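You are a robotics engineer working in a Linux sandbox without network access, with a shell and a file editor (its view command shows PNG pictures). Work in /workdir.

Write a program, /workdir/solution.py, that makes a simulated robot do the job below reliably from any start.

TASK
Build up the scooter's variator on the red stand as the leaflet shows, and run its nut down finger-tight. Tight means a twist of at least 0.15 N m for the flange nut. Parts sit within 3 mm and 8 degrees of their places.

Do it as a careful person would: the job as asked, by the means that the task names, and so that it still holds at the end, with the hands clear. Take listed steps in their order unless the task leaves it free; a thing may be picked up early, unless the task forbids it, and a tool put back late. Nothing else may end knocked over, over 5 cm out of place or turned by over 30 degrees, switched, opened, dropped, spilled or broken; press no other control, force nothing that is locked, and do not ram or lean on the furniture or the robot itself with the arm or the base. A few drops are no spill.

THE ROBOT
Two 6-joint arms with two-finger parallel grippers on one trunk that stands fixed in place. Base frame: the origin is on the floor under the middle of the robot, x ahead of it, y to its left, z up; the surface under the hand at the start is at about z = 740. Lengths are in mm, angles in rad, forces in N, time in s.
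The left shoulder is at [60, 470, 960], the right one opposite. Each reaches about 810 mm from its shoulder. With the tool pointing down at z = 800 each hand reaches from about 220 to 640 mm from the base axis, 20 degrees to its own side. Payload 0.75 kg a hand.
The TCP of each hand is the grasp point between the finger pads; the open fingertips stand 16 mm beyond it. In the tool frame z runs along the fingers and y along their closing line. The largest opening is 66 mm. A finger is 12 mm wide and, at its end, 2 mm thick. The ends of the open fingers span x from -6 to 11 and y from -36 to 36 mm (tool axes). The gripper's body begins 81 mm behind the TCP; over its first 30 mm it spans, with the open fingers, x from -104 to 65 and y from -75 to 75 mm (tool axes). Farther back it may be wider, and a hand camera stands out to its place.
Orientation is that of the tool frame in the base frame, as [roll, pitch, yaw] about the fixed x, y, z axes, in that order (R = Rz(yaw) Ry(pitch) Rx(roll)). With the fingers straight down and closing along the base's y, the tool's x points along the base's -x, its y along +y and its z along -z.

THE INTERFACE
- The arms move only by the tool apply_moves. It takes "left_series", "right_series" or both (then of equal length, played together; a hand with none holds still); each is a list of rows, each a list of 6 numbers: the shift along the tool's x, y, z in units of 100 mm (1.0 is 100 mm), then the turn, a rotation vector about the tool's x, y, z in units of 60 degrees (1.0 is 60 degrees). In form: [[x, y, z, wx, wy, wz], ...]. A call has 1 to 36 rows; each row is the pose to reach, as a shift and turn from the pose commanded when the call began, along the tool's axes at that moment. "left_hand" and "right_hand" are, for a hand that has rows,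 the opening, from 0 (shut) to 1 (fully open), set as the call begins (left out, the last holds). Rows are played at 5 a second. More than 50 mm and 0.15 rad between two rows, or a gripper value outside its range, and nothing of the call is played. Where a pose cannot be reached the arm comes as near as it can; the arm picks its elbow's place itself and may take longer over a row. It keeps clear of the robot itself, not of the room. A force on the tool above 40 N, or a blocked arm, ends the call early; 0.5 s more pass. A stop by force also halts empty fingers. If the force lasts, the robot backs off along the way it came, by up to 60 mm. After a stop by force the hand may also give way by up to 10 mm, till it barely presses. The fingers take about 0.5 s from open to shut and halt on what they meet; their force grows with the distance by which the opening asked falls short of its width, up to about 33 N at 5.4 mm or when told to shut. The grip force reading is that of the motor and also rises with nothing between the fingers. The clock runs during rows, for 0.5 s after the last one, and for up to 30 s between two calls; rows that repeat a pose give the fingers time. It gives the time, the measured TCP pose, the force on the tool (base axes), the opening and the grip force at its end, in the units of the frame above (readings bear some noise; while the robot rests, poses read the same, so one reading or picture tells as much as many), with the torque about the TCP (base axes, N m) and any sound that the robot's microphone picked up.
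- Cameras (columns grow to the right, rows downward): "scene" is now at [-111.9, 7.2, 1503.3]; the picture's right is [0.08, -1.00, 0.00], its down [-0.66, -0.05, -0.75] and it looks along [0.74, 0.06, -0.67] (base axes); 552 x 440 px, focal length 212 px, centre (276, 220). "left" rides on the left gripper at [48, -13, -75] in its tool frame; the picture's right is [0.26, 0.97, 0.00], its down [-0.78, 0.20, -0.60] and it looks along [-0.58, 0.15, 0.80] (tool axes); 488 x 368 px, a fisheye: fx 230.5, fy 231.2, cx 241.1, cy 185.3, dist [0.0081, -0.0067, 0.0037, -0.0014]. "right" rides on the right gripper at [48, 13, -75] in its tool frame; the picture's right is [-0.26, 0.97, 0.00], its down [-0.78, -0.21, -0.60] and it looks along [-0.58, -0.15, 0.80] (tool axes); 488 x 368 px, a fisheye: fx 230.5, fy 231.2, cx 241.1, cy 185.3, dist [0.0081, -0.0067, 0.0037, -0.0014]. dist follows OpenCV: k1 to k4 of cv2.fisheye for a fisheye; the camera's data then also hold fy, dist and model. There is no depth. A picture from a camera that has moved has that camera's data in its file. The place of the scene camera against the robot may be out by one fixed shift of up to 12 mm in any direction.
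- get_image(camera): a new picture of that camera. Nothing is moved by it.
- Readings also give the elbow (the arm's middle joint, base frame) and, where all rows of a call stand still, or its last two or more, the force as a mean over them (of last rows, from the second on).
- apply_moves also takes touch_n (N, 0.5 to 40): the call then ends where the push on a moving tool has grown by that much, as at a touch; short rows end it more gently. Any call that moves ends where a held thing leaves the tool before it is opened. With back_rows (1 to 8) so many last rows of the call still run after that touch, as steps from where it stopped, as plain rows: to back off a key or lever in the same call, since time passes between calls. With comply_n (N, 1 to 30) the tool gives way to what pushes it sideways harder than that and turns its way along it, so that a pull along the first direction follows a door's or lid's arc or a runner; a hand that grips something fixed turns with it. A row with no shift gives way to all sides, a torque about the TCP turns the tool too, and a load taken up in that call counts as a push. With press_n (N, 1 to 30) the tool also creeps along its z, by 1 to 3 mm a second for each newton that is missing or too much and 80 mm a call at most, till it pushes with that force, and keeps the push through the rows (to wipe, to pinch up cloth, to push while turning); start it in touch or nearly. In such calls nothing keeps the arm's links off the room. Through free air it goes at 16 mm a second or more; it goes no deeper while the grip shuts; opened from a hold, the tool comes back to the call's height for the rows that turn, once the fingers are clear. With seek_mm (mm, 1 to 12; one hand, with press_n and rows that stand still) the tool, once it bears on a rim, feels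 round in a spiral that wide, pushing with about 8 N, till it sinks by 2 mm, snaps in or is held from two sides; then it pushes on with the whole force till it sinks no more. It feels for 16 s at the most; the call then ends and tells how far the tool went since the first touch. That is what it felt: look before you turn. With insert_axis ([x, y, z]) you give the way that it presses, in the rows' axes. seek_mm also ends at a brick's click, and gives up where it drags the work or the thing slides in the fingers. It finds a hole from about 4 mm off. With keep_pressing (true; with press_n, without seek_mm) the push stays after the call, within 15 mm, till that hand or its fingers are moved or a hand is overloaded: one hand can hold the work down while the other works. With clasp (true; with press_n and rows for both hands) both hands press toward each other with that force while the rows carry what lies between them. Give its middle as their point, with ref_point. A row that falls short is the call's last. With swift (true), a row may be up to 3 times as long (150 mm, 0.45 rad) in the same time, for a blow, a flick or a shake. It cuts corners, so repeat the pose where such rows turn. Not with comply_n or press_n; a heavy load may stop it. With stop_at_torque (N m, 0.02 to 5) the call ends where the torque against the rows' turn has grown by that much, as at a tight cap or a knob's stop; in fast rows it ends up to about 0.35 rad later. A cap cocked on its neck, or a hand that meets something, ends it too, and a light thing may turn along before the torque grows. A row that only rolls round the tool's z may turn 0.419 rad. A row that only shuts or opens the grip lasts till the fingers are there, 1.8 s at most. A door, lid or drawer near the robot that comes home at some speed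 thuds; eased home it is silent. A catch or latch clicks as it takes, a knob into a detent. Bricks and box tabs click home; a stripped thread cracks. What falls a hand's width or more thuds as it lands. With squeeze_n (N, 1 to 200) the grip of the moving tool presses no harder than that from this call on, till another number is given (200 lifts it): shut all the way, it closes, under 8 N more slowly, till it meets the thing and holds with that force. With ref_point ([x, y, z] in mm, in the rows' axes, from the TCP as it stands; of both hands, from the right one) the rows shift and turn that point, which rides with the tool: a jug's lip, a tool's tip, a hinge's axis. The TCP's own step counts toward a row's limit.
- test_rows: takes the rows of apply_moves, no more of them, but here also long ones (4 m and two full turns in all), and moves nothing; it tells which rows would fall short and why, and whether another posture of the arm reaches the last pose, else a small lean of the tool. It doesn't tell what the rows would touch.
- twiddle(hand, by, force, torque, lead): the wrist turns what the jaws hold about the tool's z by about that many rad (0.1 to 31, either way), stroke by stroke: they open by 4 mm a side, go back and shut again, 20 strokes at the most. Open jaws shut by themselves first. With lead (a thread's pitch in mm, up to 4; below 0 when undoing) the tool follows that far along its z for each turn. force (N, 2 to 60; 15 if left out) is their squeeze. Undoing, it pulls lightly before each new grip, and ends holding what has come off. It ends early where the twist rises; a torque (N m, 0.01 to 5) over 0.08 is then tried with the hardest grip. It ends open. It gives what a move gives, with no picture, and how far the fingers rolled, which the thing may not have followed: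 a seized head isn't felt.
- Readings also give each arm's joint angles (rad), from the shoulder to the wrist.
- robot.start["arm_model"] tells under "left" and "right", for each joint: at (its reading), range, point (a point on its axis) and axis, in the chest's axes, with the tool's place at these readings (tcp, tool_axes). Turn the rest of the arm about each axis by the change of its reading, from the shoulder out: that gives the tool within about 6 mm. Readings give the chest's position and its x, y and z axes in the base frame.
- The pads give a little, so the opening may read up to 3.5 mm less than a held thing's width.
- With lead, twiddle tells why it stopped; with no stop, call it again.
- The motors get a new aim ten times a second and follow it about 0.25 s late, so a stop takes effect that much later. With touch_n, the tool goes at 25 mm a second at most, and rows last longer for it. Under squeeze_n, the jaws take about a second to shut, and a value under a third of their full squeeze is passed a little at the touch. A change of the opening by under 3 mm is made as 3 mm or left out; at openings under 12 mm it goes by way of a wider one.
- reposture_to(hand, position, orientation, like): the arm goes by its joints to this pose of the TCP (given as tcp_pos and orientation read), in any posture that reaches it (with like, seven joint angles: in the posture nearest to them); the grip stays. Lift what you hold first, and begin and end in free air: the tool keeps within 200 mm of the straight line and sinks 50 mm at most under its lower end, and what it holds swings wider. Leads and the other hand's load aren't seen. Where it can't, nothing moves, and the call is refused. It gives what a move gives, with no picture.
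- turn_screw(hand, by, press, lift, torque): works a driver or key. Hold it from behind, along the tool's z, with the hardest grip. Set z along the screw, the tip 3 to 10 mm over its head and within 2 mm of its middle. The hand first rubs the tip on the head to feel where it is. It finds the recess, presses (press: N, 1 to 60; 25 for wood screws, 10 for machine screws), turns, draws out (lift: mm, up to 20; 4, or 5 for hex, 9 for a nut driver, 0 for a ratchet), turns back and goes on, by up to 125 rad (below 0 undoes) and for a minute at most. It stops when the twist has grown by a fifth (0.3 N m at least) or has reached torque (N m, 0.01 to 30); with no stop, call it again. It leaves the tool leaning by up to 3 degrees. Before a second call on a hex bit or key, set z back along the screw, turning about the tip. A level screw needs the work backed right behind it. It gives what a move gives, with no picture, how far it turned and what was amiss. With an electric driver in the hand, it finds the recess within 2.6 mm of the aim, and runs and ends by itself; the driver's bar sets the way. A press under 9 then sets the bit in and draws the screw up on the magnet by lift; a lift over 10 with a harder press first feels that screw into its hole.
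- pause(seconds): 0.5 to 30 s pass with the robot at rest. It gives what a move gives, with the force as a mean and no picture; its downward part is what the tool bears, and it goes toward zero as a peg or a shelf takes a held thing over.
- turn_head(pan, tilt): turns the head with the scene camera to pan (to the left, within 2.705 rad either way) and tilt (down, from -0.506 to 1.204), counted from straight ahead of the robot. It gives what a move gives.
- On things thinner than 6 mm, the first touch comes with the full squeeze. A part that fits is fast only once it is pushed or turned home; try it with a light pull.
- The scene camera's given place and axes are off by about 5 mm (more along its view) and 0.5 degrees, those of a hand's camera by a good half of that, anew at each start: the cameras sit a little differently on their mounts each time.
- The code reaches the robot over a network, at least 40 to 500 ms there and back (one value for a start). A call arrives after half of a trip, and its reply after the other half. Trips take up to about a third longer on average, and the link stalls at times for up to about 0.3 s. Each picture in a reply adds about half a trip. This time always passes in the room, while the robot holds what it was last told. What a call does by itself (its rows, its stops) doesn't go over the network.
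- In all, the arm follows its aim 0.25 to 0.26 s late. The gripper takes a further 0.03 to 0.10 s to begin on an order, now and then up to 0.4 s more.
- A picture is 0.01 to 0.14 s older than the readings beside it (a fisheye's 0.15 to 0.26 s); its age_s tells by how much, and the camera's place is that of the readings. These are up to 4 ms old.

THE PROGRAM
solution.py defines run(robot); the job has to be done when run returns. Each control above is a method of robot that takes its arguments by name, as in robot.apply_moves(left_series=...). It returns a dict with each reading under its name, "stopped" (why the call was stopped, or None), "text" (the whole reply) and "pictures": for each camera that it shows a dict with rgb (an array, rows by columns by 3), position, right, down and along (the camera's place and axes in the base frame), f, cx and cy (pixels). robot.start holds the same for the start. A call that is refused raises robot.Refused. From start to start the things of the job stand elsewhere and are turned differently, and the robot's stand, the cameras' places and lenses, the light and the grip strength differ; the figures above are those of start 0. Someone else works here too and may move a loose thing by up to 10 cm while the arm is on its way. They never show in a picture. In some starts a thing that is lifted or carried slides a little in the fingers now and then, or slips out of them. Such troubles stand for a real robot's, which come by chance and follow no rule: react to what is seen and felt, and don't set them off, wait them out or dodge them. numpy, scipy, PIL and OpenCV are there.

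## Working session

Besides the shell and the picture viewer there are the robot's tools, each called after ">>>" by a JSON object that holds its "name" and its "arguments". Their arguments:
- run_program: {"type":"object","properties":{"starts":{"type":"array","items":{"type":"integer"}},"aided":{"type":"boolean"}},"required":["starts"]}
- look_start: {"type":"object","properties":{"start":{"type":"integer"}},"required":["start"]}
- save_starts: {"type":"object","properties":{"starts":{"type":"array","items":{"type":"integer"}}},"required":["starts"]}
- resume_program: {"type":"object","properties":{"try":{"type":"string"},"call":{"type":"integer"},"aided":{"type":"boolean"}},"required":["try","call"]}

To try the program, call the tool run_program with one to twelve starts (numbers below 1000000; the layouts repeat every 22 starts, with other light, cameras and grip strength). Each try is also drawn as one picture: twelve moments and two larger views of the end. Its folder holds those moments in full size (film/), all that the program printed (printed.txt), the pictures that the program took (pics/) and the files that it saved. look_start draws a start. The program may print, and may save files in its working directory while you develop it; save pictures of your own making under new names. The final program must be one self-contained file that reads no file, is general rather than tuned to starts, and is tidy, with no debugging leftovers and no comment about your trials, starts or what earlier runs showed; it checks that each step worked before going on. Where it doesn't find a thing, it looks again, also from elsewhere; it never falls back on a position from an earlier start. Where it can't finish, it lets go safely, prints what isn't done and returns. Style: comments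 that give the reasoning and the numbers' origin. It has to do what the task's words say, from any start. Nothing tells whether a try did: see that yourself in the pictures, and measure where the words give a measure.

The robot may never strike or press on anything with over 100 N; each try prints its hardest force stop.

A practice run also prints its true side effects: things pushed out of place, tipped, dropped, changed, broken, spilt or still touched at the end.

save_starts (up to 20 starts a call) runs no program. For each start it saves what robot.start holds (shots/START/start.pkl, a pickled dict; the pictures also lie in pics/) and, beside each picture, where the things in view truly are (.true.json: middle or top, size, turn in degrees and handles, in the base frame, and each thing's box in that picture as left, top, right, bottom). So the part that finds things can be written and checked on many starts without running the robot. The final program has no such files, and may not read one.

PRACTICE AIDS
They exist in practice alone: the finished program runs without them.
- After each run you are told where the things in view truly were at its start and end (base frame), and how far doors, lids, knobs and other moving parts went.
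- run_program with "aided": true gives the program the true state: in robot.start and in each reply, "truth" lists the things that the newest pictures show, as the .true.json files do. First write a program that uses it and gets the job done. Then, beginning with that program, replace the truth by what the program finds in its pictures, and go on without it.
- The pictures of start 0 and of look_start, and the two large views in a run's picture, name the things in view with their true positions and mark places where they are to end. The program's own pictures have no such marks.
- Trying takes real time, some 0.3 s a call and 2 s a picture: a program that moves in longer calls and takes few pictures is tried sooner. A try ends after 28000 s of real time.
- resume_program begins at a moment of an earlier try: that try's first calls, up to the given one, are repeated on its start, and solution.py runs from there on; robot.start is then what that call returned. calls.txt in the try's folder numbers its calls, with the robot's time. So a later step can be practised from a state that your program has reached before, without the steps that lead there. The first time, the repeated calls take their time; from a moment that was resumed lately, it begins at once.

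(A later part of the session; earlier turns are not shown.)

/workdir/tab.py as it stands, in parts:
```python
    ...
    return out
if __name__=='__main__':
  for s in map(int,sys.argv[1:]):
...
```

```bash
cd /workdir; cat > lib0.py <<'E'
import numpy as np, pickle
from scipy.spatial.transform import Rotation as Rot
from PIL import Image
DOWN=np.array([[-1,0,0],[0,1,0],[0,0,-1.]])
def Rz(a): return Rot.from_euler('z',a).as_matrix()
def Ry(a): return Rot.from_euler('y',a).as_matrix()
def Rx(a): return Rot.from_euler('x',a).as_matrix()
class Bot:
    def __init__(s,robot):
        s.r=robot; s.last=robot.start; s.cmd={}
        for h in('left','right'): s.cmd[h]=s.read(h)
        s.log=[]
    def read(s,h):
        return np.array(s.last[h+'_tcp_pos'],float),Rot.from_euler('xyz',s.last[h+'_orientation']).as_matrix()
    def rows(s,h,p,R,step=40,ang=0.14,n=None):
        p0,R0=s.cmd[h]
        d=R0.T@(np.array(p)-p0); w=Rot.from_matrix(R0.T@R).as_rotvec()
        n=n or max(1,int(np.ceil(np.linalg.norm(d)/step)),int(np.ceil(np.linalg.norm(w)/ang)))
        return [list(np.r_[d/100,w/(np.pi/3)]*(i+1)/n) for i in range(n)]
    def go(s,h,p,R,hand=None,hold=0,step=40,**k):
        rows=s.rows(h,p,R,step); rows+= [rows[-1]]*hold
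        a={h+'_series':[[float(x) for x in r] for r in rows]}
        if hand is not None: a[h+'_hand']=hand
        s.last=s.r.apply_moves(**a,**k)
        s.cmd[h]=(np.array(p,float),R)
        pr,Rr=s.read(h)
        print(h,'cmd',np.round(p,1),'err',np.round(pr-p,1),'rot',np.round(np.degrees(Rot.from_matrix(Rr@R.T).as_rotvec()),2),'F',s.last[h+'_wrist_force'],'w',s.last[h+'_width'],'t',s.last['t'],s.last['stopped'],list(s.last['pictures']) if 'pictures' in s.last else None)
        return s.last
    def shot(s,cam,name=None):
        r=s.r.get_image(camera=cam)
        p=r['pictures'][cam]
        s.log.append(dict(name=name,cam=cam,pic=p,read={k:v for k,v in s.last.items() if k not in('pictures',)},r={k:v for k,v in r.items() if k!='pictures'}))
        return p
    def dump(s):
        pickle.dump(s.log,open('log.pkl','wb'))
E
cat lib0.py > solution.py; cat >> solution.py <<'E'
def run(robot):
    b=Bot(robot)
    print([x for x in dir(robot) if not x.startswith('_')])
    b.go('right',[330,-330,1000],DOWN)
    print(b.last['text'])
    for y in (180,70,-20):
      for z in (960,880):
        b.go('left',[640,y,z+20],Ry(-0.7)@DOWN,hold=2)
        b.shot('left')
    b.go('left',[560,70,960],Ry(-0.7)@DOWN,hold=2)
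    b.shot('left')
    for p in ([400,60,900],[430,60,870],[460,60,860]):
        b.go('left',p,DOWN,hold=2)
        b.shot('left')
    b.go('left',[500,60,880],Ry(0.5)@DOWN,hold=2)
    b.shot('left')
    b.go('left',[330,330,1000],DOWN)
    b.shot('scene')
    print(b.log[-1]['r'])
    b.dump()
E
```

```text
(no output)
```

>>> {"name": "run_program", "arguments": {"starts": [0], "aided": true}}

```text
start 0: the program ran to its end; ended at 32 s after 25 calls; force stops 0; side effects: none; picture: runs/004_start0/film.png
truly, at the start (base frame, mm): variator pulley middle [459.0, 47.0, 781.0], turned 33.0 degrees; steel boss middle [611.0, 372.0, 768.0], turned 84.0 degrees; ramp plate middle [465.0, -132.0, 761.0], turned 72.0 degrees; roller weight middle [667.0, 304.0, 750.0], turned -38.0 degrees; roller weight middle [647.0, -162.0, 759.0], turned -118.0 degrees; roller weight middle [485.0, -241.0, 759.0], turned 159.0 degrees; roller weight middle [547.0, 168.0, 759.0], turned -88.0 degrees; roller weight middle [563.0, -128.0, 759.0], turned 19.0 degrees; slide piece middle [439.0, 194.0, 758.0], turned 127.0 degrees; slide piece middle [546.0, 206.0, 758.0], turned -161.0 degrees; slide piece middle [481.0, 294.0, 758.0], turned 1.0 degrees; flange nut middle [412.0, -284.0, 746.0], turned 170.0 degrees; parts board middle [540.0, -185.0, 748.0], turned -90.0 degrees; parts board middle [540.0, 265.0, 748.0], turned -90.0 degrees
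truly, at the end (base frame, mm): variator pulley middle [459.0, 47.0, 781.0], turned 33.0 degrees; steel boss middle [611.0, 372.0, 768.0], turned 84.0 degrees; ramp plate middle [465.0, -132.0, 761.0], turned 72.0 degrees; roller weight middle [572.0, 357.0, 759.0], turned 140.0 degrees; roller weight middle [485.0, -241.0, 759.0], turned 159.0 degrees; roller weight middle [547.0, 168.0, 759.0], turned -88.0 degrees; slide piece middle [439.0, 194.0, 758.0], turned 127.0 degrees; slide piece middle [546.0, 206.0, 758.0], turned -161.0 degrees; slide piece middle [481.0, 294.0, 758.0], turned 1.0 degrees; flange nut middle [412.0, -284.0, 746.0], turned 170.0 degrees; duster middle [509.0, 507.0, 759.0], its own corners [[434.0, 565.0, 769.0], [487.0, 512.0, 741.0], [467.0, 449.0, 741.0], [581.0, 580.0, 741.0]], 28% lying open; parts board middle [540.0, 265.0, 748.0], turned -90.0 degrees; parts board middle [540.0, -185.0, 748.0], turned -90.0 degrees
1.0] w 66.0 t 28.0 None []
left cmd [ 330  330 1000] err [ -16.5   91.8 -101.2] rot [-1.13 -4.98 -0.14] F [8.1, -2.7, 0.1] w 66.0 t 31.4 None []
{'stopped': None, 'text': 'taken', 'taken': '', 'truth': [{'name': 'variator pulley', 'centre': [459.0, 47.0, 781.0], 'size': [130.0, 130.0, 83.0], 'yaw': 33.0, 'tilt': 0, 'foot_top_z': [740.0, 823.0]}, {'name': 'steel boss', 'centre': [611.0, 372.0, 768.0], 'size': [22.0, 22.0, 39.0], 'yaw': 84.0, 'tilt': 0, 'foot_top_z': [749.0, 788.0]}, {'name': 'ramp plate', 'centre': [465.0, -132.0, 761.0], 'size': [108.0, 108.0, 13.0], 'yaw': 72.0, 'tilt': 9, 'foot_top_z': [744.0, 779.0]}, {'name': 'roller weight', 'centre': [647.0, -162.0, 759.0], 'size': [20.0, 15.0, 20.0], 'yaw': -118.0, 'tilt': 7, 'foot_top_z': [748.0, 770.0]}, {'name': 'roller weight', 'centre': [572.0, 357.0, 759.0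], 'size': [20.0, 15.0, 20.0], 'yaw': 140.0, 'tilt': 0, 'foot_top_z': [749.0, 769.0]}, {'name': 'roller weight', 'centre': [485.0, -241.0, 759.0], 'size': [20.0, 15.0, 20.0], 'yaw': 159.0, 'tilt': 7, 'foot_top_z': [748.0, 770.0]}, {'name': 'roller weight', 'centre': [547.0, 168.0, 759.0], 'size': [20.0, 15.0, 20.0], 'yaw': -88.0, 'tilt': 0, 'foot_top_z': [749.0, 769.0]}, {'name': 'roller weight', 'centre': [563.0, -128.0, 759.0], 'size': [20.0, 15.0, 20.0], 'yaw': 19.0, 'tilt': 7, 'foot_top_z': [748.0, 770.0]}, {'name': 'slide piece', 'centre': [439.0, 194.0, 758.0], 'size': [12.0, 20.0, 19.0], 'yaw': 127.0, 'tilt': 0, 'foot_top_z': [749.0, 768.0]}, {'name': 'slide piece', 'centre': [546.0, 206.0, 758.0], 'size': [12.0, 20.0, 19.0], 'yaw': -161.0, 'tilt': 0, 'foot_top_z': [749.0, 768.0]}, {'name': 'slide piece', 'centre': [481.0, 294.0, 758.0], 'size': [12.0, 20.0, 19.0], 'yaw': 1.0, 'tilt': 0, 'foot_top_z': [749.0, 768.0]}, {'name': 'flange nut', 'centre': [412.0, -284.0, 746.0], 'size': [25.0, 25.0, 13.0], 'yaw': 170.0, 'tilt': 0, 'foot_top_z': [740.0, 753.0]}, {'name': 'duster', 'centre': [509.0, 507.0, 759.0], 'corners': [[424.0, 524.0, 752.0], [517.0, 402.0, 743.0], [613.0, 539.0, 768.0], [467.0, 583.0, 756.0]], 'top_z': 791.0, 'own_corners': [[434.0, 565.0, 769.0], [487.0, 512.0, 741.0], [467.0, 449.0, 741.0], [581.0, 580.0, 741.0]], 'lies_open': 0.28}, {'name': 'parts board', 'centre': [540.0, 265.0, 748.0], 'size': [220.0, 220.0, 16.0], 'yaw': -90.0, 'tilt': 0, 'foot_top_z': [740.0, 756.0]}, {'name': 'parts board', 'centre': [540.0, -185.0, 748.0], 'size': [220.0, 220.0, 17.0], 'yaw': -90.0, 'tilt': 0, 'foot_top_z': [740.0, 757.0]}]}
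```

```bash
cd /workdir; ls -R runs/004_start0 | head -80; cut -c1-600 runs/004_start0/printed.txt; cat runs/004_start0/calls.txt | cut -c1-200
```

```text
runs/004_start0:
calls.txt
film
film.png
log.pkl
pics
printed.txt
solution.py

runs/004_start0/film:
00_0s.png
01_5s.png
02_5s.png
03_12s.png
04_19s.png
05_19s.png
06_24s.png
07_24s.png
08_31s.png
09_32s.png
10_32s.png
11_32s.png

runs/004_start0/pics:
000_left.json
000_left.png
000_right.json
000_right.png
000_scene.json
000_scene.png
003_left.json
003_left.png
006_left.json
006_left.png
008_left.json
008_left.png
011_left.json
011_left.png
013_left.json
013_left.png
015_left.json
015_left.png
018_left.json
018_left.png
020_left.json
020_left.png
023_left.json
023_left.png
025_left.json
025_left.png
027_left.json
027_left.png
030_scene.json
030_scene.png
['Refused', 'start']
right cmd [ 330 -330 1000] err [-0.6  3.1 -3.2] rot [0.21 0.63 0.09] F [8.3, 4.6, 2.0] w 66.0 t 1.9 None []
t: 1.9
left_tcp_pos: [331.5, 124.0, 1043.5]
left_orientation: [3.131, -0.01, -3.141]
left_wrist_force: [-3.5, 3.2, -3.4]
left_torque: [-0.15, -0.21, 0.0]
left_width: 66.0
left_gripper_force: 0.1
left_joint angles: [0.904, 0.29, 0.0, 1.239, 0.002, 1.627, 0.902]
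left_elbow: [148.2, 357.9, 1230.8]
right_tcp_pos: [329.4, -326.9, 996.8]
right_orientation: [3.138, -0.011, -3.14]
right_wrist_force: [8.3, 4.6, 2.0]
right_torque: [-0.09, 0.14, 0.03]
right_width: 66.0
right_gripper_force: 0.1
right_joint angles: [0.483, -0.148, 0.0, 1.951, 0.007, 1.347, 0.48]
right_elbow: [72.8, -462.9, 1265.2]
right joints allow a turn about the tool's z of: [2.443, -3.491]
chest position: [0.1, 0.1, 960.2]
chest axes: [[1.0, 0.0, 0.0], [0.0, 1.0, 0.0], [0.0, 0.0, 1.0]]
head pan, tilt: [0.075, 0.73]
left cmd [640 180 980] err [-2.9  0.  -0.6] rot [-0.25  0.92 -0.11] F [-14.8, 9.8, -3.3] w 66.0 t 4.9 None []
left cmd [640 180 900] err [ 1.7 -2.8  7.8] rot [-0.6  -0.   -0.18] F [2.6, -1.5, 4.4] w 66.0 t 7.1 None []
left cmd [640  70 980] err [ -0.5  26.9 -23.1] rot [-0.16  0.52  0.07] F [-9.3, 8.5, -0.5] w 66.0 t 9.3 None []
left cmd [640  70 900] err [ -2.6  27.3 -40.1] rot [ 0.61  1.6  -0.11] F [19.3, -15.9, -2.0] w 66.0 t 11.6 None []
left cmd [640 -20 980] err [ -2.7  95.2 -78.6] rot [-0.33  0.34  0.04] F [-8.4, 8.1, 0.9] w 66.0 t 13.6 None []
left cmd [640 -20 900] err [ -1.1  90.8 -74.4] rot [-0.64 -0.   -0.05] F [2.5, -2.3, 3.5] w 66.0 t 15.9 None []
left cmd [560  70 960] err [ -1.8  94.1 -96.2] rot [ 0.61  1.43 -0.11] F [11.4, -10.1, -3.5] w 66.0 t 18.6 None []
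left cmd [400  60 900] err [  2.5  92.1 -81.4] rot [-0.49 -0.11 -0.02] F [5.0, -5.3, -0.6] w 66.0 t 21.5 None []
left cmd [430  60 870] err [ -1.2  93.5 -75.7] rot [-0.38  0.12 -0.32] F [-9.9, 8.1, 1.3] w 66.0 t 23.7 None []
left cmd [460  60 860] err [  1.7  94.8 -73.8] rot [-0.38  0.   -0.32] F [-13.7, 12.2, 4.6] w 65.5 t 25.8 None []
left cmd [500  60 880] err [ -7.4  91.9 -80.4] rot [-0.47 -5.56 -0.28] F [-17.1, 10.8, 1.0] w 66.0 t 28.0 None []
left cmd [ 330  330 1000] err [ -16.5   91.8 -101.2] rot [-1.13 -4.98 -0.14] F [8.1, -2.7, 0.1] w 66.0 t 31.4 None []
{'stopped': None, 'text': 'taken', 'taken': '', 'truth': [{'name': 'variator pulley', 'centre': [459.0, 47.0, 781.0], 'size': [130.0, 130.0, 83.0], 'yaw': 33.0, 'tilt': 0, 'foot_top_z': [740.0, 823.0]}, {'name': 'steel boss', 'centre': [611.0, 372.0, 768.0], 'size': [22.0, 22.0, 39.0], 'yaw': 84.0, 'tilt': 0, 'foot_top_z': [749.0, 788.0]}, {'name': 'ramp plate', 'centre': [465.0, -132.0, 761.0], 'size': [108.0, 108.0, 13.0], 'yaw': 72.0, 'tilt': 9, 'foot_top_z': [744.0, 779.0]}, {'name': 'roller weight', 'centre': [647.0, -162.0, 759.0], 'size': [20.0, 15.0, 20.0], 'yaw': -118.0, 'tilt': 7, 'f
1 1.9 s apply_moves
2 4.9 s apply_moves
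3 5.2 s get_image
4 7.1 s apply_moves
5 7.4 s get_image
6 9.3 s apply_moves
7 9.7 s get_image
8 11.6 s apply_moves
9 12.0 s get_image
10 13.6 s apply_moves
11 14.0 s get_image
12 15.9 s apply_moves
13 16.3 s get_image
14 18.6 s apply_moves
15 19.0 s get_image
16 21.5 s apply_moves
17 21.8 s get_image
18 23.7 s apply_moves
19 24.1 s get_image
20 25.8 s apply_moves
21 26.1 s get_image
22 28.0 s apply_moves
23 28.4 s get_image
24 31.4 s apply_moves
25 31.8 s get_image
```

View /workdir/runs/004_start0/film.png

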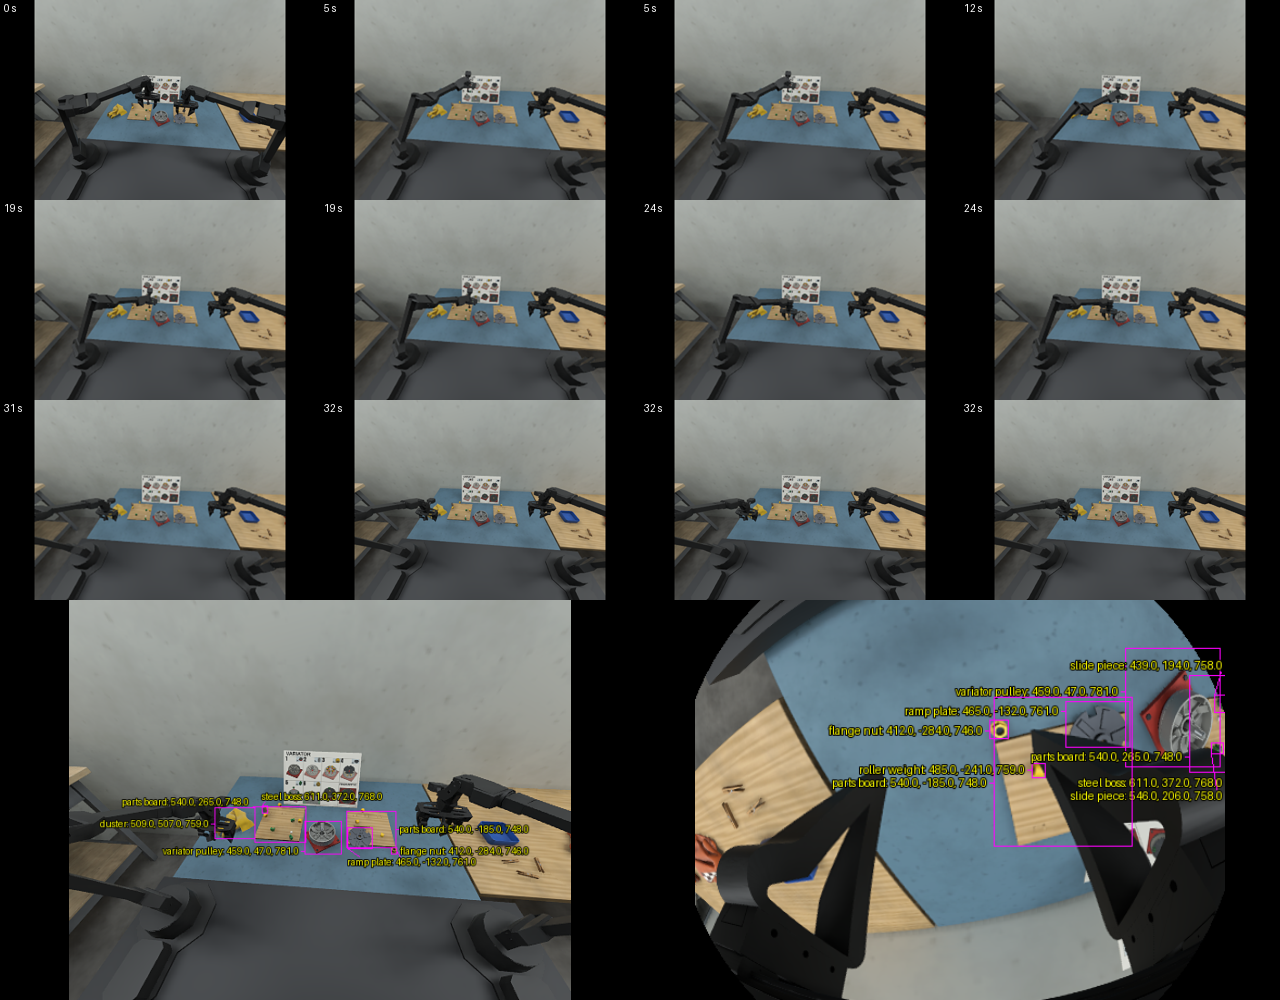

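```bash
cd /workdir; cat > mont.py <<'E'
import sys,cv2,numpy as np
def mont(files,out,cols=2,scale=1.5,rot=False):
    ims=[]
    for f in files:
        im=cv2.imread(f)
        if rot: im=im[::-1,::-1].copy()
        im=cv2.resize(im,None,fx=scale,fy=scale,interpolation=cv2.INTER_CUBIC)
        cv2.putText(im,f.split('/')[-1][:-4],(5,18),0,0.6,(0,255,255),2)
        ims.append(im)
    H=max(i.shape[0] for i in ims);W=max(i.shape[1] for i in ims)
    rows=(len(ims)+cols-1)//cols
    M=np.zeros((rows*H,cols*W,3),np.uint8)
    for k,i in enumerate(ims): M[k//cols*H:k//cols*H+i.shape[0],k%cols*W:k%cols*W+i.shape[1]]=i
    cv2.imwrite(out,M)
if __name__=='__main__':
    mont(sys.argv[5:],sys.argv[1],int(sys.argv[2]),float(sys.argv[3]),int(sys.argv[4]))
E
python3 mont.py /tmp/m.png 2 1.6 1 runs/004_start0/pics/0{03,06,08,11,13,15}_left.png
```

```text
(no output)
```

View /tmp/m.png

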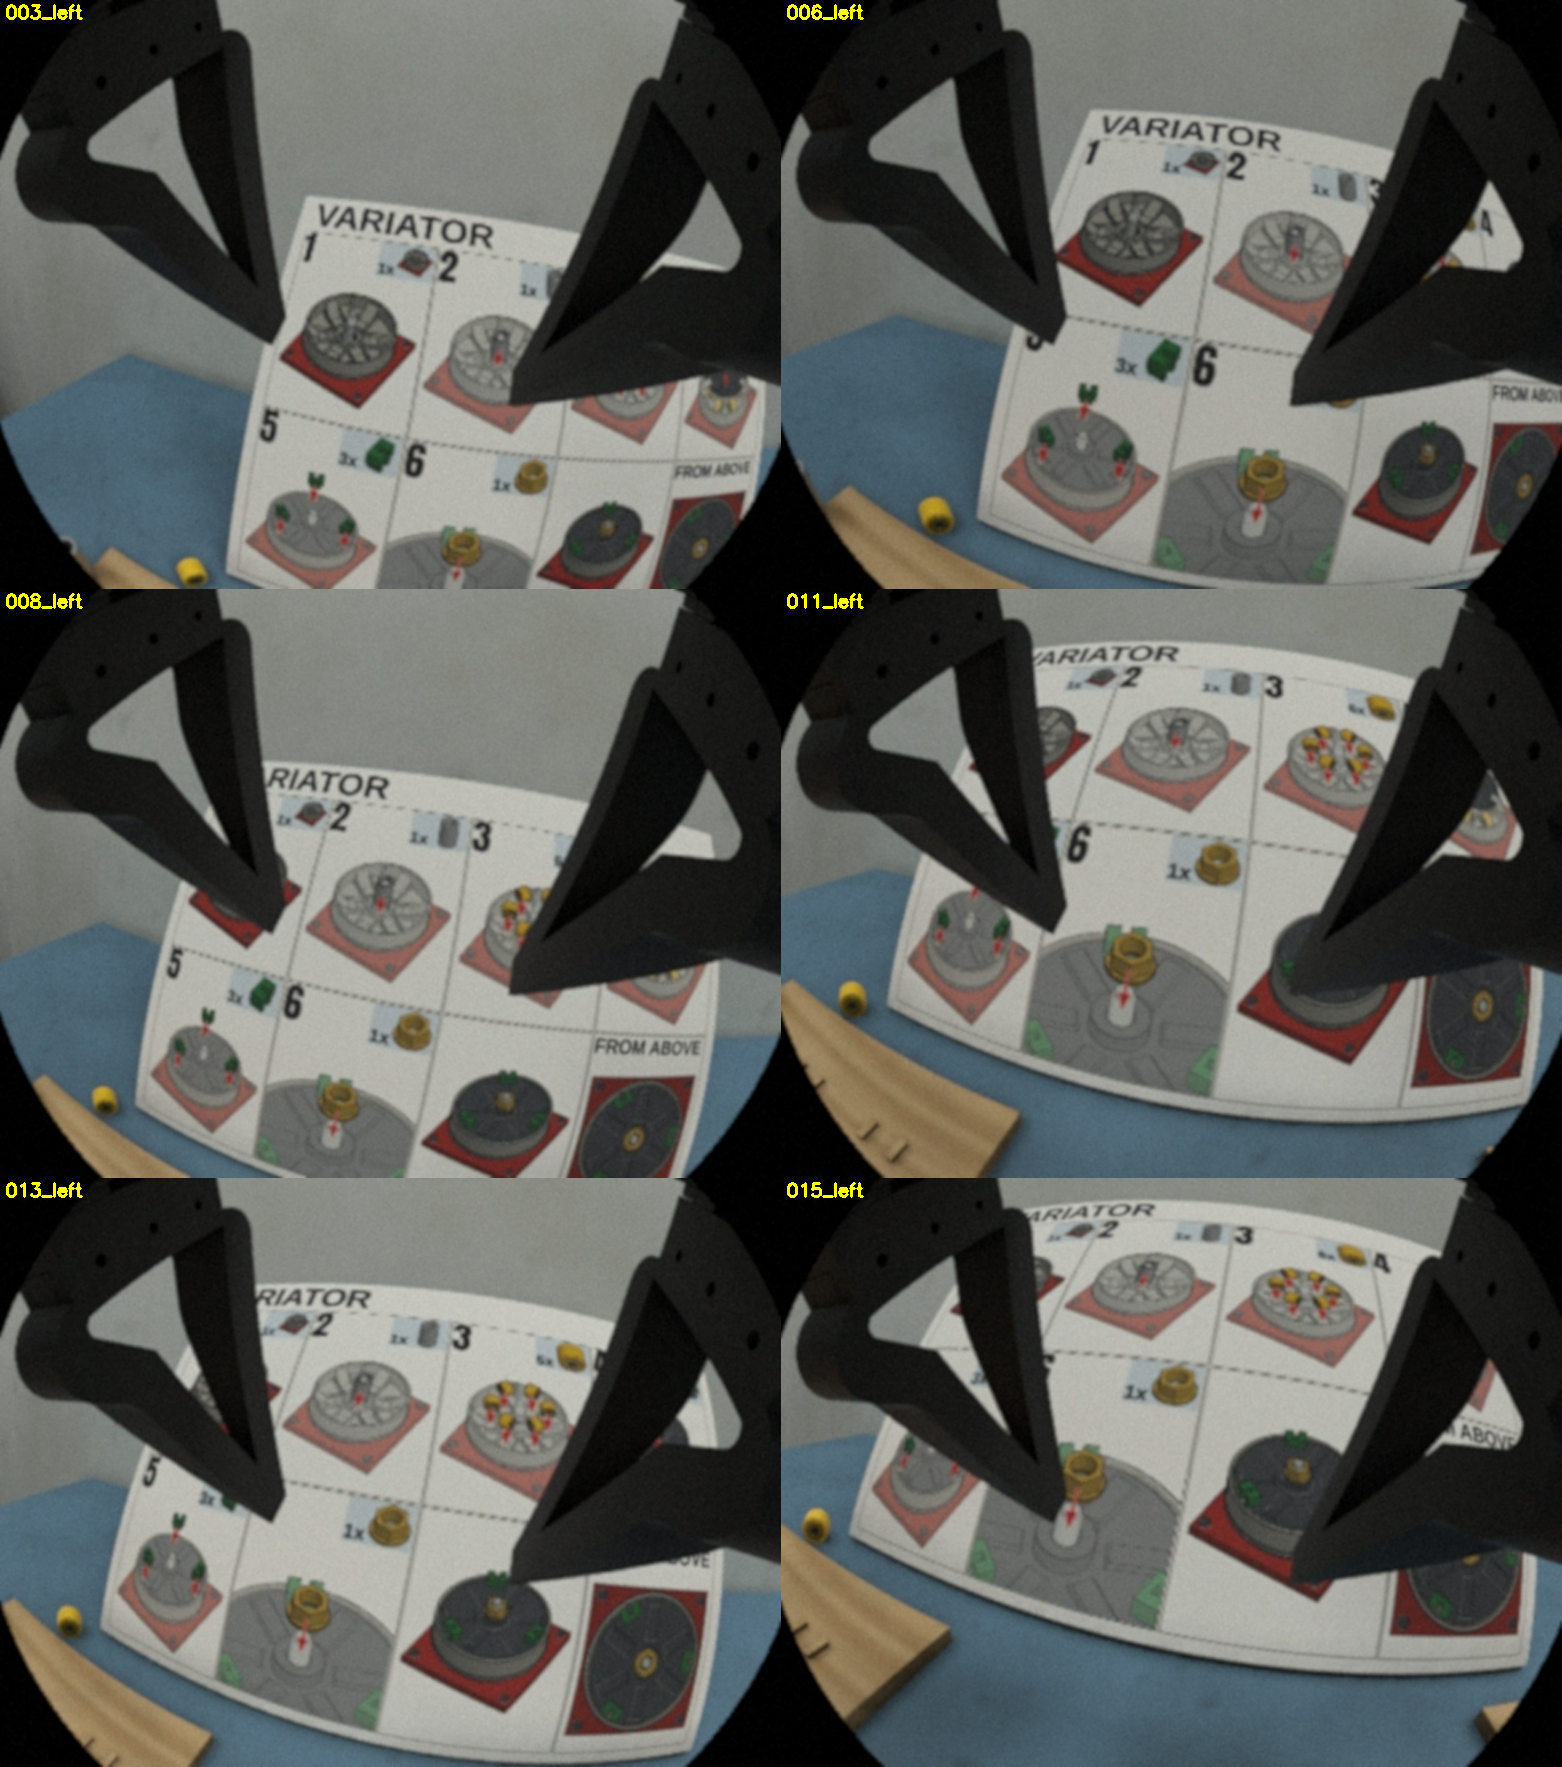

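```bash
cd /workdir; python3 - <<'E'
import pickle,cv2,numpy as np
for s in list(range(24))+[44]:
    d=pickle.load(open(f'shots/{s}/start.pkl','rb'))
    o=[]
    for c in('left','right','scene'):
        p=d['pictures'][c]; g=cv2.cvtColor(p['rgb'],cv2.COLOR_RGB2GRAY).astype(float)
        gs=cv2.GaussianBlur(g,(0,0),0.7)
        gr=np.hypot(cv2.Sobel(gs,6,1,0),cv2.Sobel(gs,6,0,1))
        noise=np.median(np.abs(g-cv2.GaussianBlur(g,(0,0),1.5))[60:300,100:400])
        o.append('%s f%.1f c%.1f,%.1f sh%3d n%.1f m%s'%(c[0],p['f'],p['cx'],p['cy'],np.percentile(gr,99.5),noise,p['rgb'][60:300,100:400].reshape(-1,3).mean(0).astype(int)))
    print(s,' | '.join(o),d['chest position'],d['head pan, tilt'],d['pictures']['scene']['position'])
E
python3 mont.py /tmp/m.png 2 1.6 1 runs/004_start0/pics/0{18,20,23,25}_left.png
```

```text
0 l f230.5 c241.1,185.3 sh265 n1.6 m[102 108 106] | r f230.5 c241.1,185.3 sh359 n1.6 m[ 95 107 109] | s f211.9 c276.0,220.0 sh321 n0.8 m[108 117 115] [0.1, 0.1, 960.2] [0.075, 0.73] [-111.9    7.2 1503.3]
1 l f230.5 c241.1,185.3 sh430 n1.9 m[118 128 130] | r f230.5 c241.1,185.3 sh398 n2.1 m[ 97 109 109] | s f255.8 c276.0,220.0 sh344 n1.4 m[ 95 103 100] [-0.1, -0.1, 960.0] [0.229, 1.014] [-132.1   17.4 1478.6]
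2 l f230.5 c241.1,185.3 sh508 n1.0 m[153 166 162] | r f230.5 c241.1,185.3 sh375 n2.2 m[120 128 130] | s f220.7 c276.0,220.0 sh391 n1.8 m[117 126 127] [-0.1, 0.2, 960.1] [-0.019, 0.986] [-127.9   -1.5 1480.8]
3 l f230.5 c241.1,185.3 sh345 n0.8 m[102 109 107] | r f230.5 c241.1,185.3 sh457 n1.5 m[131 142 141] | s f264.5 c276.0,220.0 sh399 n1.4 m[131 138 137] [-0.0, 0.1, 960.0] [0.209, 1.026] [-132.6   15.8 1477.6]
4 l f230.5 c241.1,185.3 sh344 n0.9 m[111 119 117] | r f230.5 c241.1,185.3 sh375 n1.3 m[ 96 105 103] | s f251.7 c276.0,220.0 sh335 n1.2 m[112 124 126] [-0.0, 0.1, 960.0] [0.077, 0.876] [-120.5    6.7 1489.9]
5 l f230.5 c241.1,185.3 sh463 n2.3 m[143 150 150] | r f230.5 c241.1,185.3 sh330 n1.8 m[118 120 116] | s f258.5 c276.0,220.0 sh340 n0.9 m[141 141 136] [0.0, 0.1, 960.0] [-0.021, 0.75] [-112.7   -2.  1501.3]
6 l f230.5 c241.1,185.3 sh401 n2.0 m[112 139 146] | r f230.5 c241.1,185.3 sh365 n1.7 m[112 120 116] | s f210.3 c276.0,220.0 sh410 n1.9 m[116 120 115] [-0.0, -0.1, 960.1] [0.318, 0.925] [-127.8   26.2 1485.7]
7 l f230.5 c241.1,185.3 sh427 n2.1 m[130 136 132] | r f230.5 c241.1,185.3 sh401 n1.2 m[112 117 114] | s f235.3 c276.0,220.0 sh343 n2.0 m[114 120 116] [0.1, -0.2, 960.0] [0.019, 0.819] [-116.6    1.8 1495.1]
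8 l f230.5 c241.1,185.3 sh377 n1.5 m[136 146 145] | r f230.5 c241.1,185.3 sh446 n1.8 m[125 137 137] | s f250.5 c276.0,220.0 sh434 n1.1 m[155 158 149] [0.0, 0.0, 960.2] [0.093, 0.831] [-117.8    8.4 1493.9]
9 l f230.5 c241.1,185.3 sh336 n0.9 m[131 144 143] | r f230.5 c241.1,185.3 sh360 n1.1 m[120 139 146] | s f264.2 c276.0,220.0 sh481 n1.4 m[164 170 166] [0.0, -0.1, 960.0] [0.265, 0.766] [-116.9   24.4 1499.9]
10 l f230.5 c241.1,185.3 sh323 n1.3 m[119 129 126] | r f230.5 c241.1,185.3 sh399 n1.3 m[108 109 102] | s f217.1 c276.0,220.0 sh370 n1.4 m[141 143 135] [0.0, 0.2, 960.0] [0.007, 0.684] [-1.0940e+02  6.0000e-01  1.5077e+03]
11 l f230.5 c241.1,185.3 sh405 n1.3 m[125 142 140] | r f230.5 c241.1,185.3 sh366 n1.1 m[102 105  97] | s f272.5 c276.0,220.0 sh423 n1.4 m[158 148 130] [-0.2, -0.2, 960.1] [-0.066, 0.784] [-114.8   -6.  1498.3]
12 l f230.5 c241.1,185.3 sh406 n1.0 m[148 153 141] | r f230.5 c241.1,185.3 sh454 n1.3 m[115 121 117] | s f241.3 c276.0,220.0 sh388 n1.1 m[140 140 128] [-0.1, -0.1, 960.0] [-0.108, 0.984] [-128.2   -8.6 1481. ]
13 l f230.5 c241.1,185.3 sh392 n1.5 m[119 123 118] | r f230.5 c241.1,185.3 sh367 n0.8 m[101 106 105] | s f216.1 c276.0,220.0 sh330 n2.1 m[109 109 102] [-0.1, -0.1, 960.0] [0.316, 0.911] [-126.7   26.2 1486.9]
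14 l f230.5 c241.1,185.3 sh388 n1.0 m[130 136 128] | r f230.5 c241.1,185.3 sh353 n0.8 m[104 110 107] | s f234.6 c276.0,220.0 sh398 n1.5 m[92 97 95] [0.1, -0.1, 960.0] [0.063, 1.037] [-131.8    4.7 1476.9]
15 l f230.5 c241.1,185.3 sh400 n1.4 m[144 152 155] | r f230.5 c241.1,185.3 sh354 n1.5 m[108 110 107] | s f230.6 c276.0,220.0 sh461 n1.6 m[130 134 136] [-0.2, -0.1, 960.2] [0.066, 0.984] [-128.     5.2 1480.9]
16 l f230.5 c241.1,185.3 sh401 n2.0 m[140 146 142] | r f230.5 c241.1,185.3 sh411 n1.6 m[137 133 127] | s f279.7 c276.0,220.0 sh349 n1.9 m[108 113 109] [0.1, 0.1, 960.0] [0.093, 0.922] [-123.6    7.7 1486.1]
17 l f230.5 c241.1,185.3 sh413 n1.4 m[129 140 145] | r f230.5 c241.1,185.3 sh330 n1.8 m[ 94 103 106] | s f268.2 c276.0,220.0 sh333 n1.7 m[135 142 143] [0.1, 0.0, 959.9] [-0.035, 0.698] [-110.2   -3.4 1506.3]
18 l f230.5 c241.1,185.3 sh412 n1.9 m[113 117 109] | r f230.5 c241.1,185.3 sh363 n0.8 m[104 114 115] | s f226.2 c276.0,220.0 sh358 n1.1 m[137 143 136] [0.0, -0.0, 959.8] [0.101, 0.742] [-112.8    9.7 1502.1]
19 l f230.5 c241.1,185.3 sh331 n1.2 m[ 94 101  94] | r f230.5 c241.1,185.3 sh361 n1.0 m[84 89 84] | s f256.4 c276.0,220.0 sh369 n2.3 m[121 126 118] [0.0, -0.0, 960.0] [-0.223, 0.93] [-125.9  -18.4 1485.3]
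20 l f230.5 c241.1,185.3 sh336 n0.8 m[107 129 135] | r f230.5 c241.1,185.3 sh378 n1.6 m[ 93 110 117] | s f259.4 c276.0,220.0 sh342 n1.7 m[111 121 124] [-0.0, 0.0, 959.8] [0.068, 0.888] [-121.3    5.9 1488.8]
21 l f230.5 c241.1,185.3 sh417 n1.4 m[124 132 129] | r f230.5 c241.1,185.3 sh378 n1.0 m[ 99 111 109] | s f254.4 c276.0,220.0 sh380 n2.2 m[130 136 128] [0.0, -0.0, 960.1] [-0.035, 0.777] [-114.3   -3.2 1498.8]
22 l f230.5 c241.1,185.3 sh446 n1.7 m[138 141 141] | r f230.5 c241.1,185.3 sh339 n1.7 m[ 97 101 101] | s f251.0 c276.0,220.0 sh360 n1.3 m[109 113 112] [0.1, -0.1, 960.0] [0.122, 0.923] [-124.    10.1 1485.9]
23 l f230.5 c241.1,185.3 sh326 n1.3 m[133 140 134] | r f230.5 c241.1,185.3 sh453 n1.6 m[105 124 132] | s f206.3 c276.0,220.0 sh431 n1.0 m[135 142 140] [-0.0, 0.0, 960.0] [0.175, 0.796] [-116.7   15.8 1497. ]
44 l f230.5 c241.1,185.3 sh394 n1.5 m[126 128 124] | r f230.5 c241.1,185.3 sh426 n0.9 m[112 117 118] | s f247.8 c276.0,220.0 sh351 n2.1 m[123 126 121] [-0.1, -0.0, 960.0] [-0.159, 0.819] [-117.8  -14.2 1495. ]
```

View /tmp/m.png

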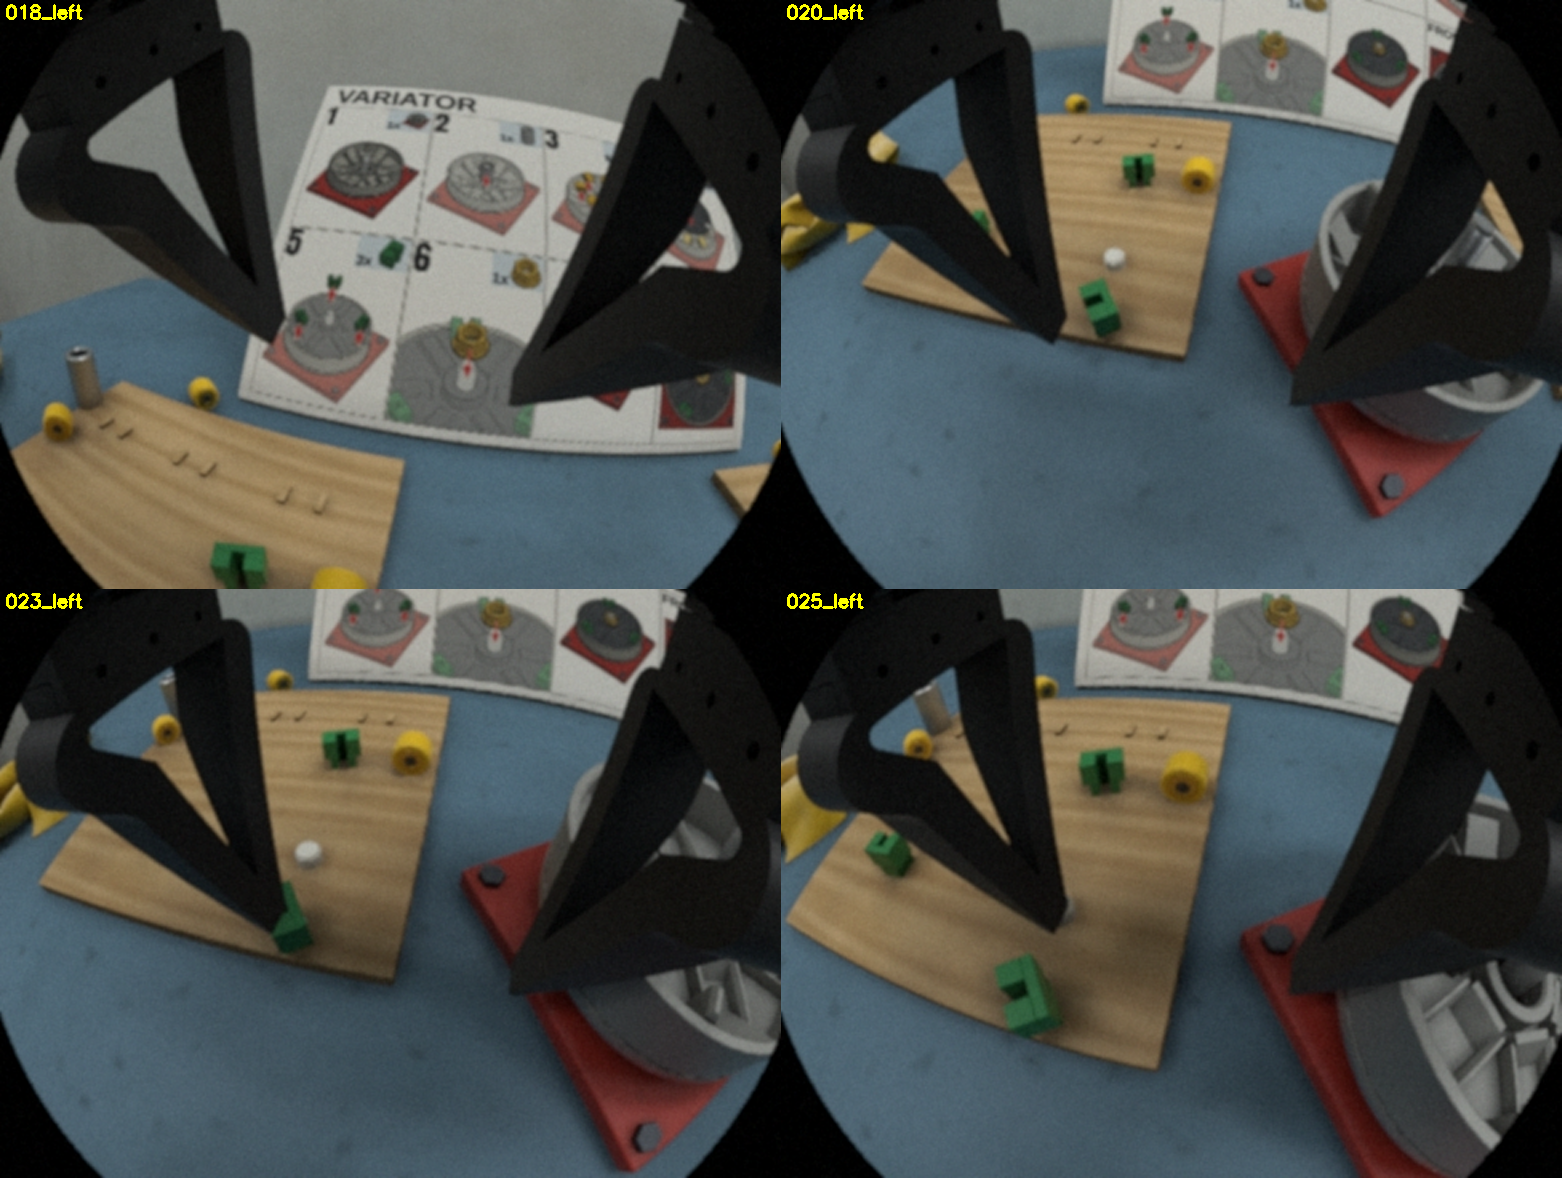

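```bash
cd /workdir; cat > lib0.py <<'E'
import numpy as np, pickle
from scipy.spatial.transform import Rotation as Rot
DOWN=np.array([[-1,0,0],[0,1,0],[0,0,-1.]])
def Rz(a): return Rot.from_euler('z',a).as_matrix()
def Ry(a): return Rot.from_euler('y',a).as_matrix()
def Rx(a): return Rot.from_euler('x',a).as_matrix()
def unit(v): v=np.array(v,float); return v/np.linalg.norm(v)
SH={'left':np.array([60,470,960.]),'right':np.array([60,-470,960.])}
SG={'left':-1,'right':1}
L1,L2,L3,A1=305.9,300.0,199.7,0.1974
def fk(h,q):
    s=SG[h]; psi,q2,q4,r5,q6,r7=s*q[0],q[1],q[3],s*q[4],q[5],s*q[6]
    B=Rz(psi); e=SH[h]+B@Ry(q2+A1)@[0,0,L1]; F=B@Ry(q2+q4); w=e+F@[0,0,L2]
    R=F@Rz(r5)@Ry(q6)@Rz(r7)
    return w+R@[0,0,L3],R
def ik(h,p,R):
    w=p-R[:,2]*L3-SH[h]; d=np.linalg.norm(w)
    if d>L1+L2-3: return None
    psi=np.arctan2(w[1],w[0]); el=np.arctan2(np.hypot(w[0],w[1]),w[2])
    a=np.arccos((L1**2+d*d-L2**2)/(2*L1*d)); b=np.arccos((L2**2+d*d-L1**2)/(2*L2*d))
    q2=el-a-A1; q4=el+b-q2
    M=(Rz(psi)@Ry(q2+q4)).T@R
    q6=np.arccos(M[2,2]); r5=np.arctan2(M[1,2],M[0,2]); r7=np.arctan2(M[2,1],-M[2,0])
    s=SG[h]
    return np.array([s*psi,q2,0,q4,s*r5,q6,s*r7])
CAMP={'left':np.array([48,-13,-75.]),'right':np.array([48,13,-75.])}
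def toolR(z,xhint):
    z=unit(z); x=unit(np.array(xhint,float)-z*np.dot(xhint,z)); return np.c_[x,np.cross(z,x),z]
class Bot:
    def __init__(s,robot):
        s.r=robot; s.last=robot.start; s.cmd={}
        for h in('left','right'): s.cmd[h]=s.read(h)
        s.log=[]; s.truth=None
    def read(s,h):
        return np.array(s.last[h+'_tcp_pos'],float),Rot.from_euler('xyz',s.last[h+'_orientation']).as_matrix()
    def rows(s,h,p,R,step=40,ang=0.14,n=None):
        p0,R0=s.cmd[h]
        d=R0.T@(np.array(p)-p0); w=Rot.from_matrix(R0.T@R).as_rotvec()
        n=n or max(1,int(np.ceil(np.linalg.norm(d)/step)),int(np.ceil(np.linalg.norm(w)/ang)))
        for i in range(n):
            q=ik(h,p0+R0@d*(i+1)/n,R0@Rot.from_rotvec(w*(i+1)/n).as_matrix())
            if q is None or abs(q[6])>3.0 or q[5]>2.15: print('UNREACH',h,p,i,n,q); return None
        return [list(np.r_[d/100,w/(np.pi/3)]*(i+1)/n) for i in range(n)]
    def go(s,h,p,R,hand=None,hold=0,step=40,quiet=False,**k):
        p=np.array(p,float)
        rows=s.rows(h,p,R,step)
        if rows is None: return None
        rows+= [rows[-1]]*hold
        a={h+'_series':[[float(x) for x in r] for r in rows]}
        if hand is not None: a[h+'_hand']=hand
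        s.last=s.r.apply_moves(**a,**k)
        s.cmd[h]=(np.array(p,float),R)
        pr,Rr=s.read(h)
        if not quiet: print(h,'cmd',np.round(p,1),'err',np.round(pr-p,1),'rot',np.round(np.degrees(Rot.from_matrix(Rr@R.T).as_rotvec()),2),'F',s.last[h+'_wrist_force'],'w',s.last[h+'_width'],'t',s.last['t'],s.last['stopped'])
        return s.last
    def shot(s,cam,name=None):
        r=s.r.get_image(camera=cam)
        p=r['pictures'][cam]
        s.log.append(dict(name=name,cam=cam,pic=p,read={k:v for k,v in s.last.items() if k not in('pictures',)},r={k:v for k,v in r.items() if k!='pictures'}))
        return p
    def look(s,h,tgt,dist,lean=0,az=None,roll=0,off=0.3,name=None):
        """target is seen 'off' rad from tool z toward the optical axis"""
        tgt=np.array(tgt,float)
        out=unit((tgt-SH[h])*[1,1,0]); a=np.arctan2(out[1],out[0]) if az is None else az
        R=Rz(a)@Ry(-lean)@DOWN@Rz(roll)
        side=unit([-48,-CAMP[h][1],0])
        v=np.cos(off)*np.array([0,0,1])+np.sin(off)*side
        p=tgt-R@(v*dist+CAMP[h])
        if p[2]<800: print('LOW',p); return
        if s.go(h,p,R,hold=2): return s.shot(h,name)
    def dump(s):
        pickle.dump(s.log,open('log.pkl','wb'))
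E
python3 - <<'E'
import sys; sys.path.insert(0,'/workdir')
from lib0 import *
L=pickle.load(open('/workdir/runs/004_start0/log.pkl','rb'))
for l in L:
    r=l['read']; q=r['left_joint angles']; p,R=fk('left',q)
    Rr=Rot.from_euler('xyz',r['left_orientation']).as_matrix()
    print(np.round(p-r['left_tcp_pos'],1),np.round(np.degrees(Rot.from_matrix(R@Rr.T).as_rotvec()),2),q,ik('left',np.array(r['left_tcp_pos']),Rr))
    if l['cam']=='left':
        c=l['pic']; print('    cam',np.round(Rr.T@(c['position']-r['left_tcp_pos']),2),np.round(Rr.T@np.c_[c['right'],c['down'],c['along']],4).T.tolist())
E
cat lib0.py > solution.py; cat >> solution.py <<'E'
def run(robot):
    b=Bot(robot)
    b.go('right',[330,-330,1000],DOWN)
    P=[459,47,785]
    b.look('left',P,220,0.0,off=0.2)
    b.look('left',P,160,0.0,off=0.2)
    b.look('left',P,160,0.0,off=0.5)
    b.look('left',P,160,0.0,off=0.5,roll=1.2)
    b.look('left',P,160,0.0,off=0.5,roll=-1.2)
    b.look('left',P,160,0.4,off=0.5)
    b.look('left',P,170,0.7,off=0.5)
    b.go('left',[430,150,920],DOWN)
    for S in([439,194,758],[546,206,758],[481,294,758]):
        b.look('left',S,150,0.0,off=0.5)
        b.look('left',S,150,0.5,off=0.5)
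    b.look('left',[611,372,768],170,0.4,off=0.5)
    b.look('left',[667,304,750],170,0.5,off=0.5)
    b.go('left',[330,330,1000],DOWN)
    S=[465,-132,761]
    b.look('right',S,220,0.0,off=0.2)
    b.look('right',S,160,0.0,off=0.4)
    b.look('right',S,160,0.0,off=0.4,roll=1.3)
    b.look('right',S,160,0.0,off=0.4,roll=-1.3)
    b.look('right',S,160,0.6,off=0.5)
    S=[412,-284,746]
    b.look('right',S,160,0.0,off=0.4)
    b.look('right',S,160,0.5,off=0.5)
    b.look('right',[540,-185,748],250,0.0,off=0.3)
    b.go('right',[330,-330,1000],DOWN)
    b.shot('scene')
    b.dump()
E
```

```text
[-0.1 -0.7 -0.5] [-0.   -0.02 -0.1 ] [0.571, 0.686, 0.0, 0.953, -0.429, 0.944, 0.723] [ 0.5701019   0.68530008  0.          0.9525194  -0.42882191  0.94574169
  0.72306067]
    cam [ 47.93 -13.28 -74.74] [[0.2576, 0.9662, 0.0014], [-0.7746, 0.2075, -0.5974], [-0.5775, 0.1529, 0.8019]]
[-0.  -0.4  0.2] [ 0.02  0.06 -0.07] [0.571, 0.752, 0.0, 1.079, -0.515, 0.759, 0.848] [ 0.57064946  0.75131547  0.          1.08157615 -0.51733879  0.7568535
  0.8512758 ]
    cam [ 47.57 -13.45 -74.93] [[0.2578, 0.9662, 0.0005], [-0.7753, 0.2072, -0.5966], [-0.5766, 0.1535, 0.8024]]
[ 0.1  0.3 -0.2] [-0.01  0.04  0.03] [0.689, 1.072, 0.0, 0.298, -0.442, 1.236, 0.723] None
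    cam [ 45.97 -13.87 -77.03] [[0.2606, 0.9654, 0.0064], [-0.771, 0.212, -0.6006], [-0.5811, 0.1515, 0.7996]]
[-0.2 -0.4  0.2] [ 0.05  0.06 -0.01] [0.691, 1.054, 0.0, 0.649, -0.513, 0.96, 0.88] [ 0.69021753  1.05242168  0.          0.65325815 -0.51412583  0.95630101
  0.88181538]
    cam [ 47.99 -13.47 -75.04] [[0.2584, 0.966, -0.0005], [-0.7756, 0.2071, -0.5962], [-0.5758, 0.1544, 0.8028]]
[ 0.6  0.3 -0.4] [ 0.07 -0.05 -0.01] [0.719, 1.178, 0.0, 0.276, -0.473, 1.169, 0.792] None
    cam [ 47.27 -14.   -75.  ] [[0.2592, 0.9658, 0.0018], [-0.7731, 0.2086, -0.599], [-0.5789, 0.1539, 0.8008]]
[0.2 0.  0.1] [0.02 0.03 0.04] [0.723, 1.218, 0.0, 0.449, -0.531, 0.977, 0.916] [ 0.72312672  1.21446719  0.          0.45679572 -0.53254972  0.97248044
  0.9184785 ]
    cam [ 48.   -13.66 -74.63] [[0.2587, 0.966, 0.0002], [-0.7751, 0.2077, -0.5966], [-0.5764, 0.1541, 0.8024]]
[-0.2 -0.  -0.9] [ 0.16  0.07 -0.09] [0.689, 0.623, 0.0, 1.47, -0.742, 0.639, 1.197] [ 0.68858667  0.62124791  0.          1.47045846 -0.74188602  0.63814271
  1.199022  ]
    cam [ 47.94 -13.28 -74.81] [[0.2576, 0.9662, 0.0005], [-0.775, 0.207, -0.5972], [-0.5771, 0.1534, 0.8021]]
[ 0.4  0.  -0.2] [-0.01  0.07  0.07] [0.745, 0.574, 0.0, 1.564, 0.007, 0.997, 0.742] [0.74604739 0.57247105 0.         1.56616693 0.00590588 0.99566368
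 0.74243703]
    cam [ 48.04 -13.46 -74.98] [[0.2573, 0.9662, 0.0018], [-0.7759, 0.2077, -0.5957], [-0.576, 0.1518, 0.8032]]
[ 0.  -0.6 -0.5] [-0.09  0.01 -0.03] [0.707, 0.674, 0.0, 1.473, 0.009, 0.991, 0.696] [0.70662865 0.6724483  0.         1.473913   0.00755661 0.99252039
 0.69692085]
    cam [ 47.68 -13.46 -74.92] [[0.2579, 0.9662, 0.0029], [-0.7747, 0.2087, -0.5969], [-0.5774, 0.1516, 0.8023]]
[ 0.3 -0.7  0.1] [-0.17  0.02 -0.11] [0.663, 0.761, 0.0, 1.333, 0.009, 1.042, 0.651] [0.66327966 0.75989732 0.         1.33534757 0.00604169 1.04232566
 0.6546512 ]
    cam [ 47.93 -13.26 -75.11] [[0.2569, 0.9664, 0.0027], [-0.7758, 0.2079, -0.5957], [-0.5763, 0.1508, 0.8032]]
[ 0.1 -0.1 -0.2] [-0.06  0.08 -0.  ] [0.555, 1.223, 0.0, 0.424, 0.222, 1.834, 0.569] [0.55539454 1.21884026 0.         0.43135857 0.22034073 1.83020929
 0.56873082]
    cam [ 49.39 -14.21 -80.58] [[0.2535, 0.9674, 0.0082], [-0.7718, 0.2074, -0.6011], [-0.5831, 0.146, 0.7991]]
[ 0.3 -0.3  0.1] [ 0.07  0.02 -0.16] [0.187, -0.223, 0.0, 2.388, 0.003, 0.888, 0.18] [ 0.18526787 -0.22428248  0.          2.38979837  0.0043796   0.88697249
  0.18020685]
```

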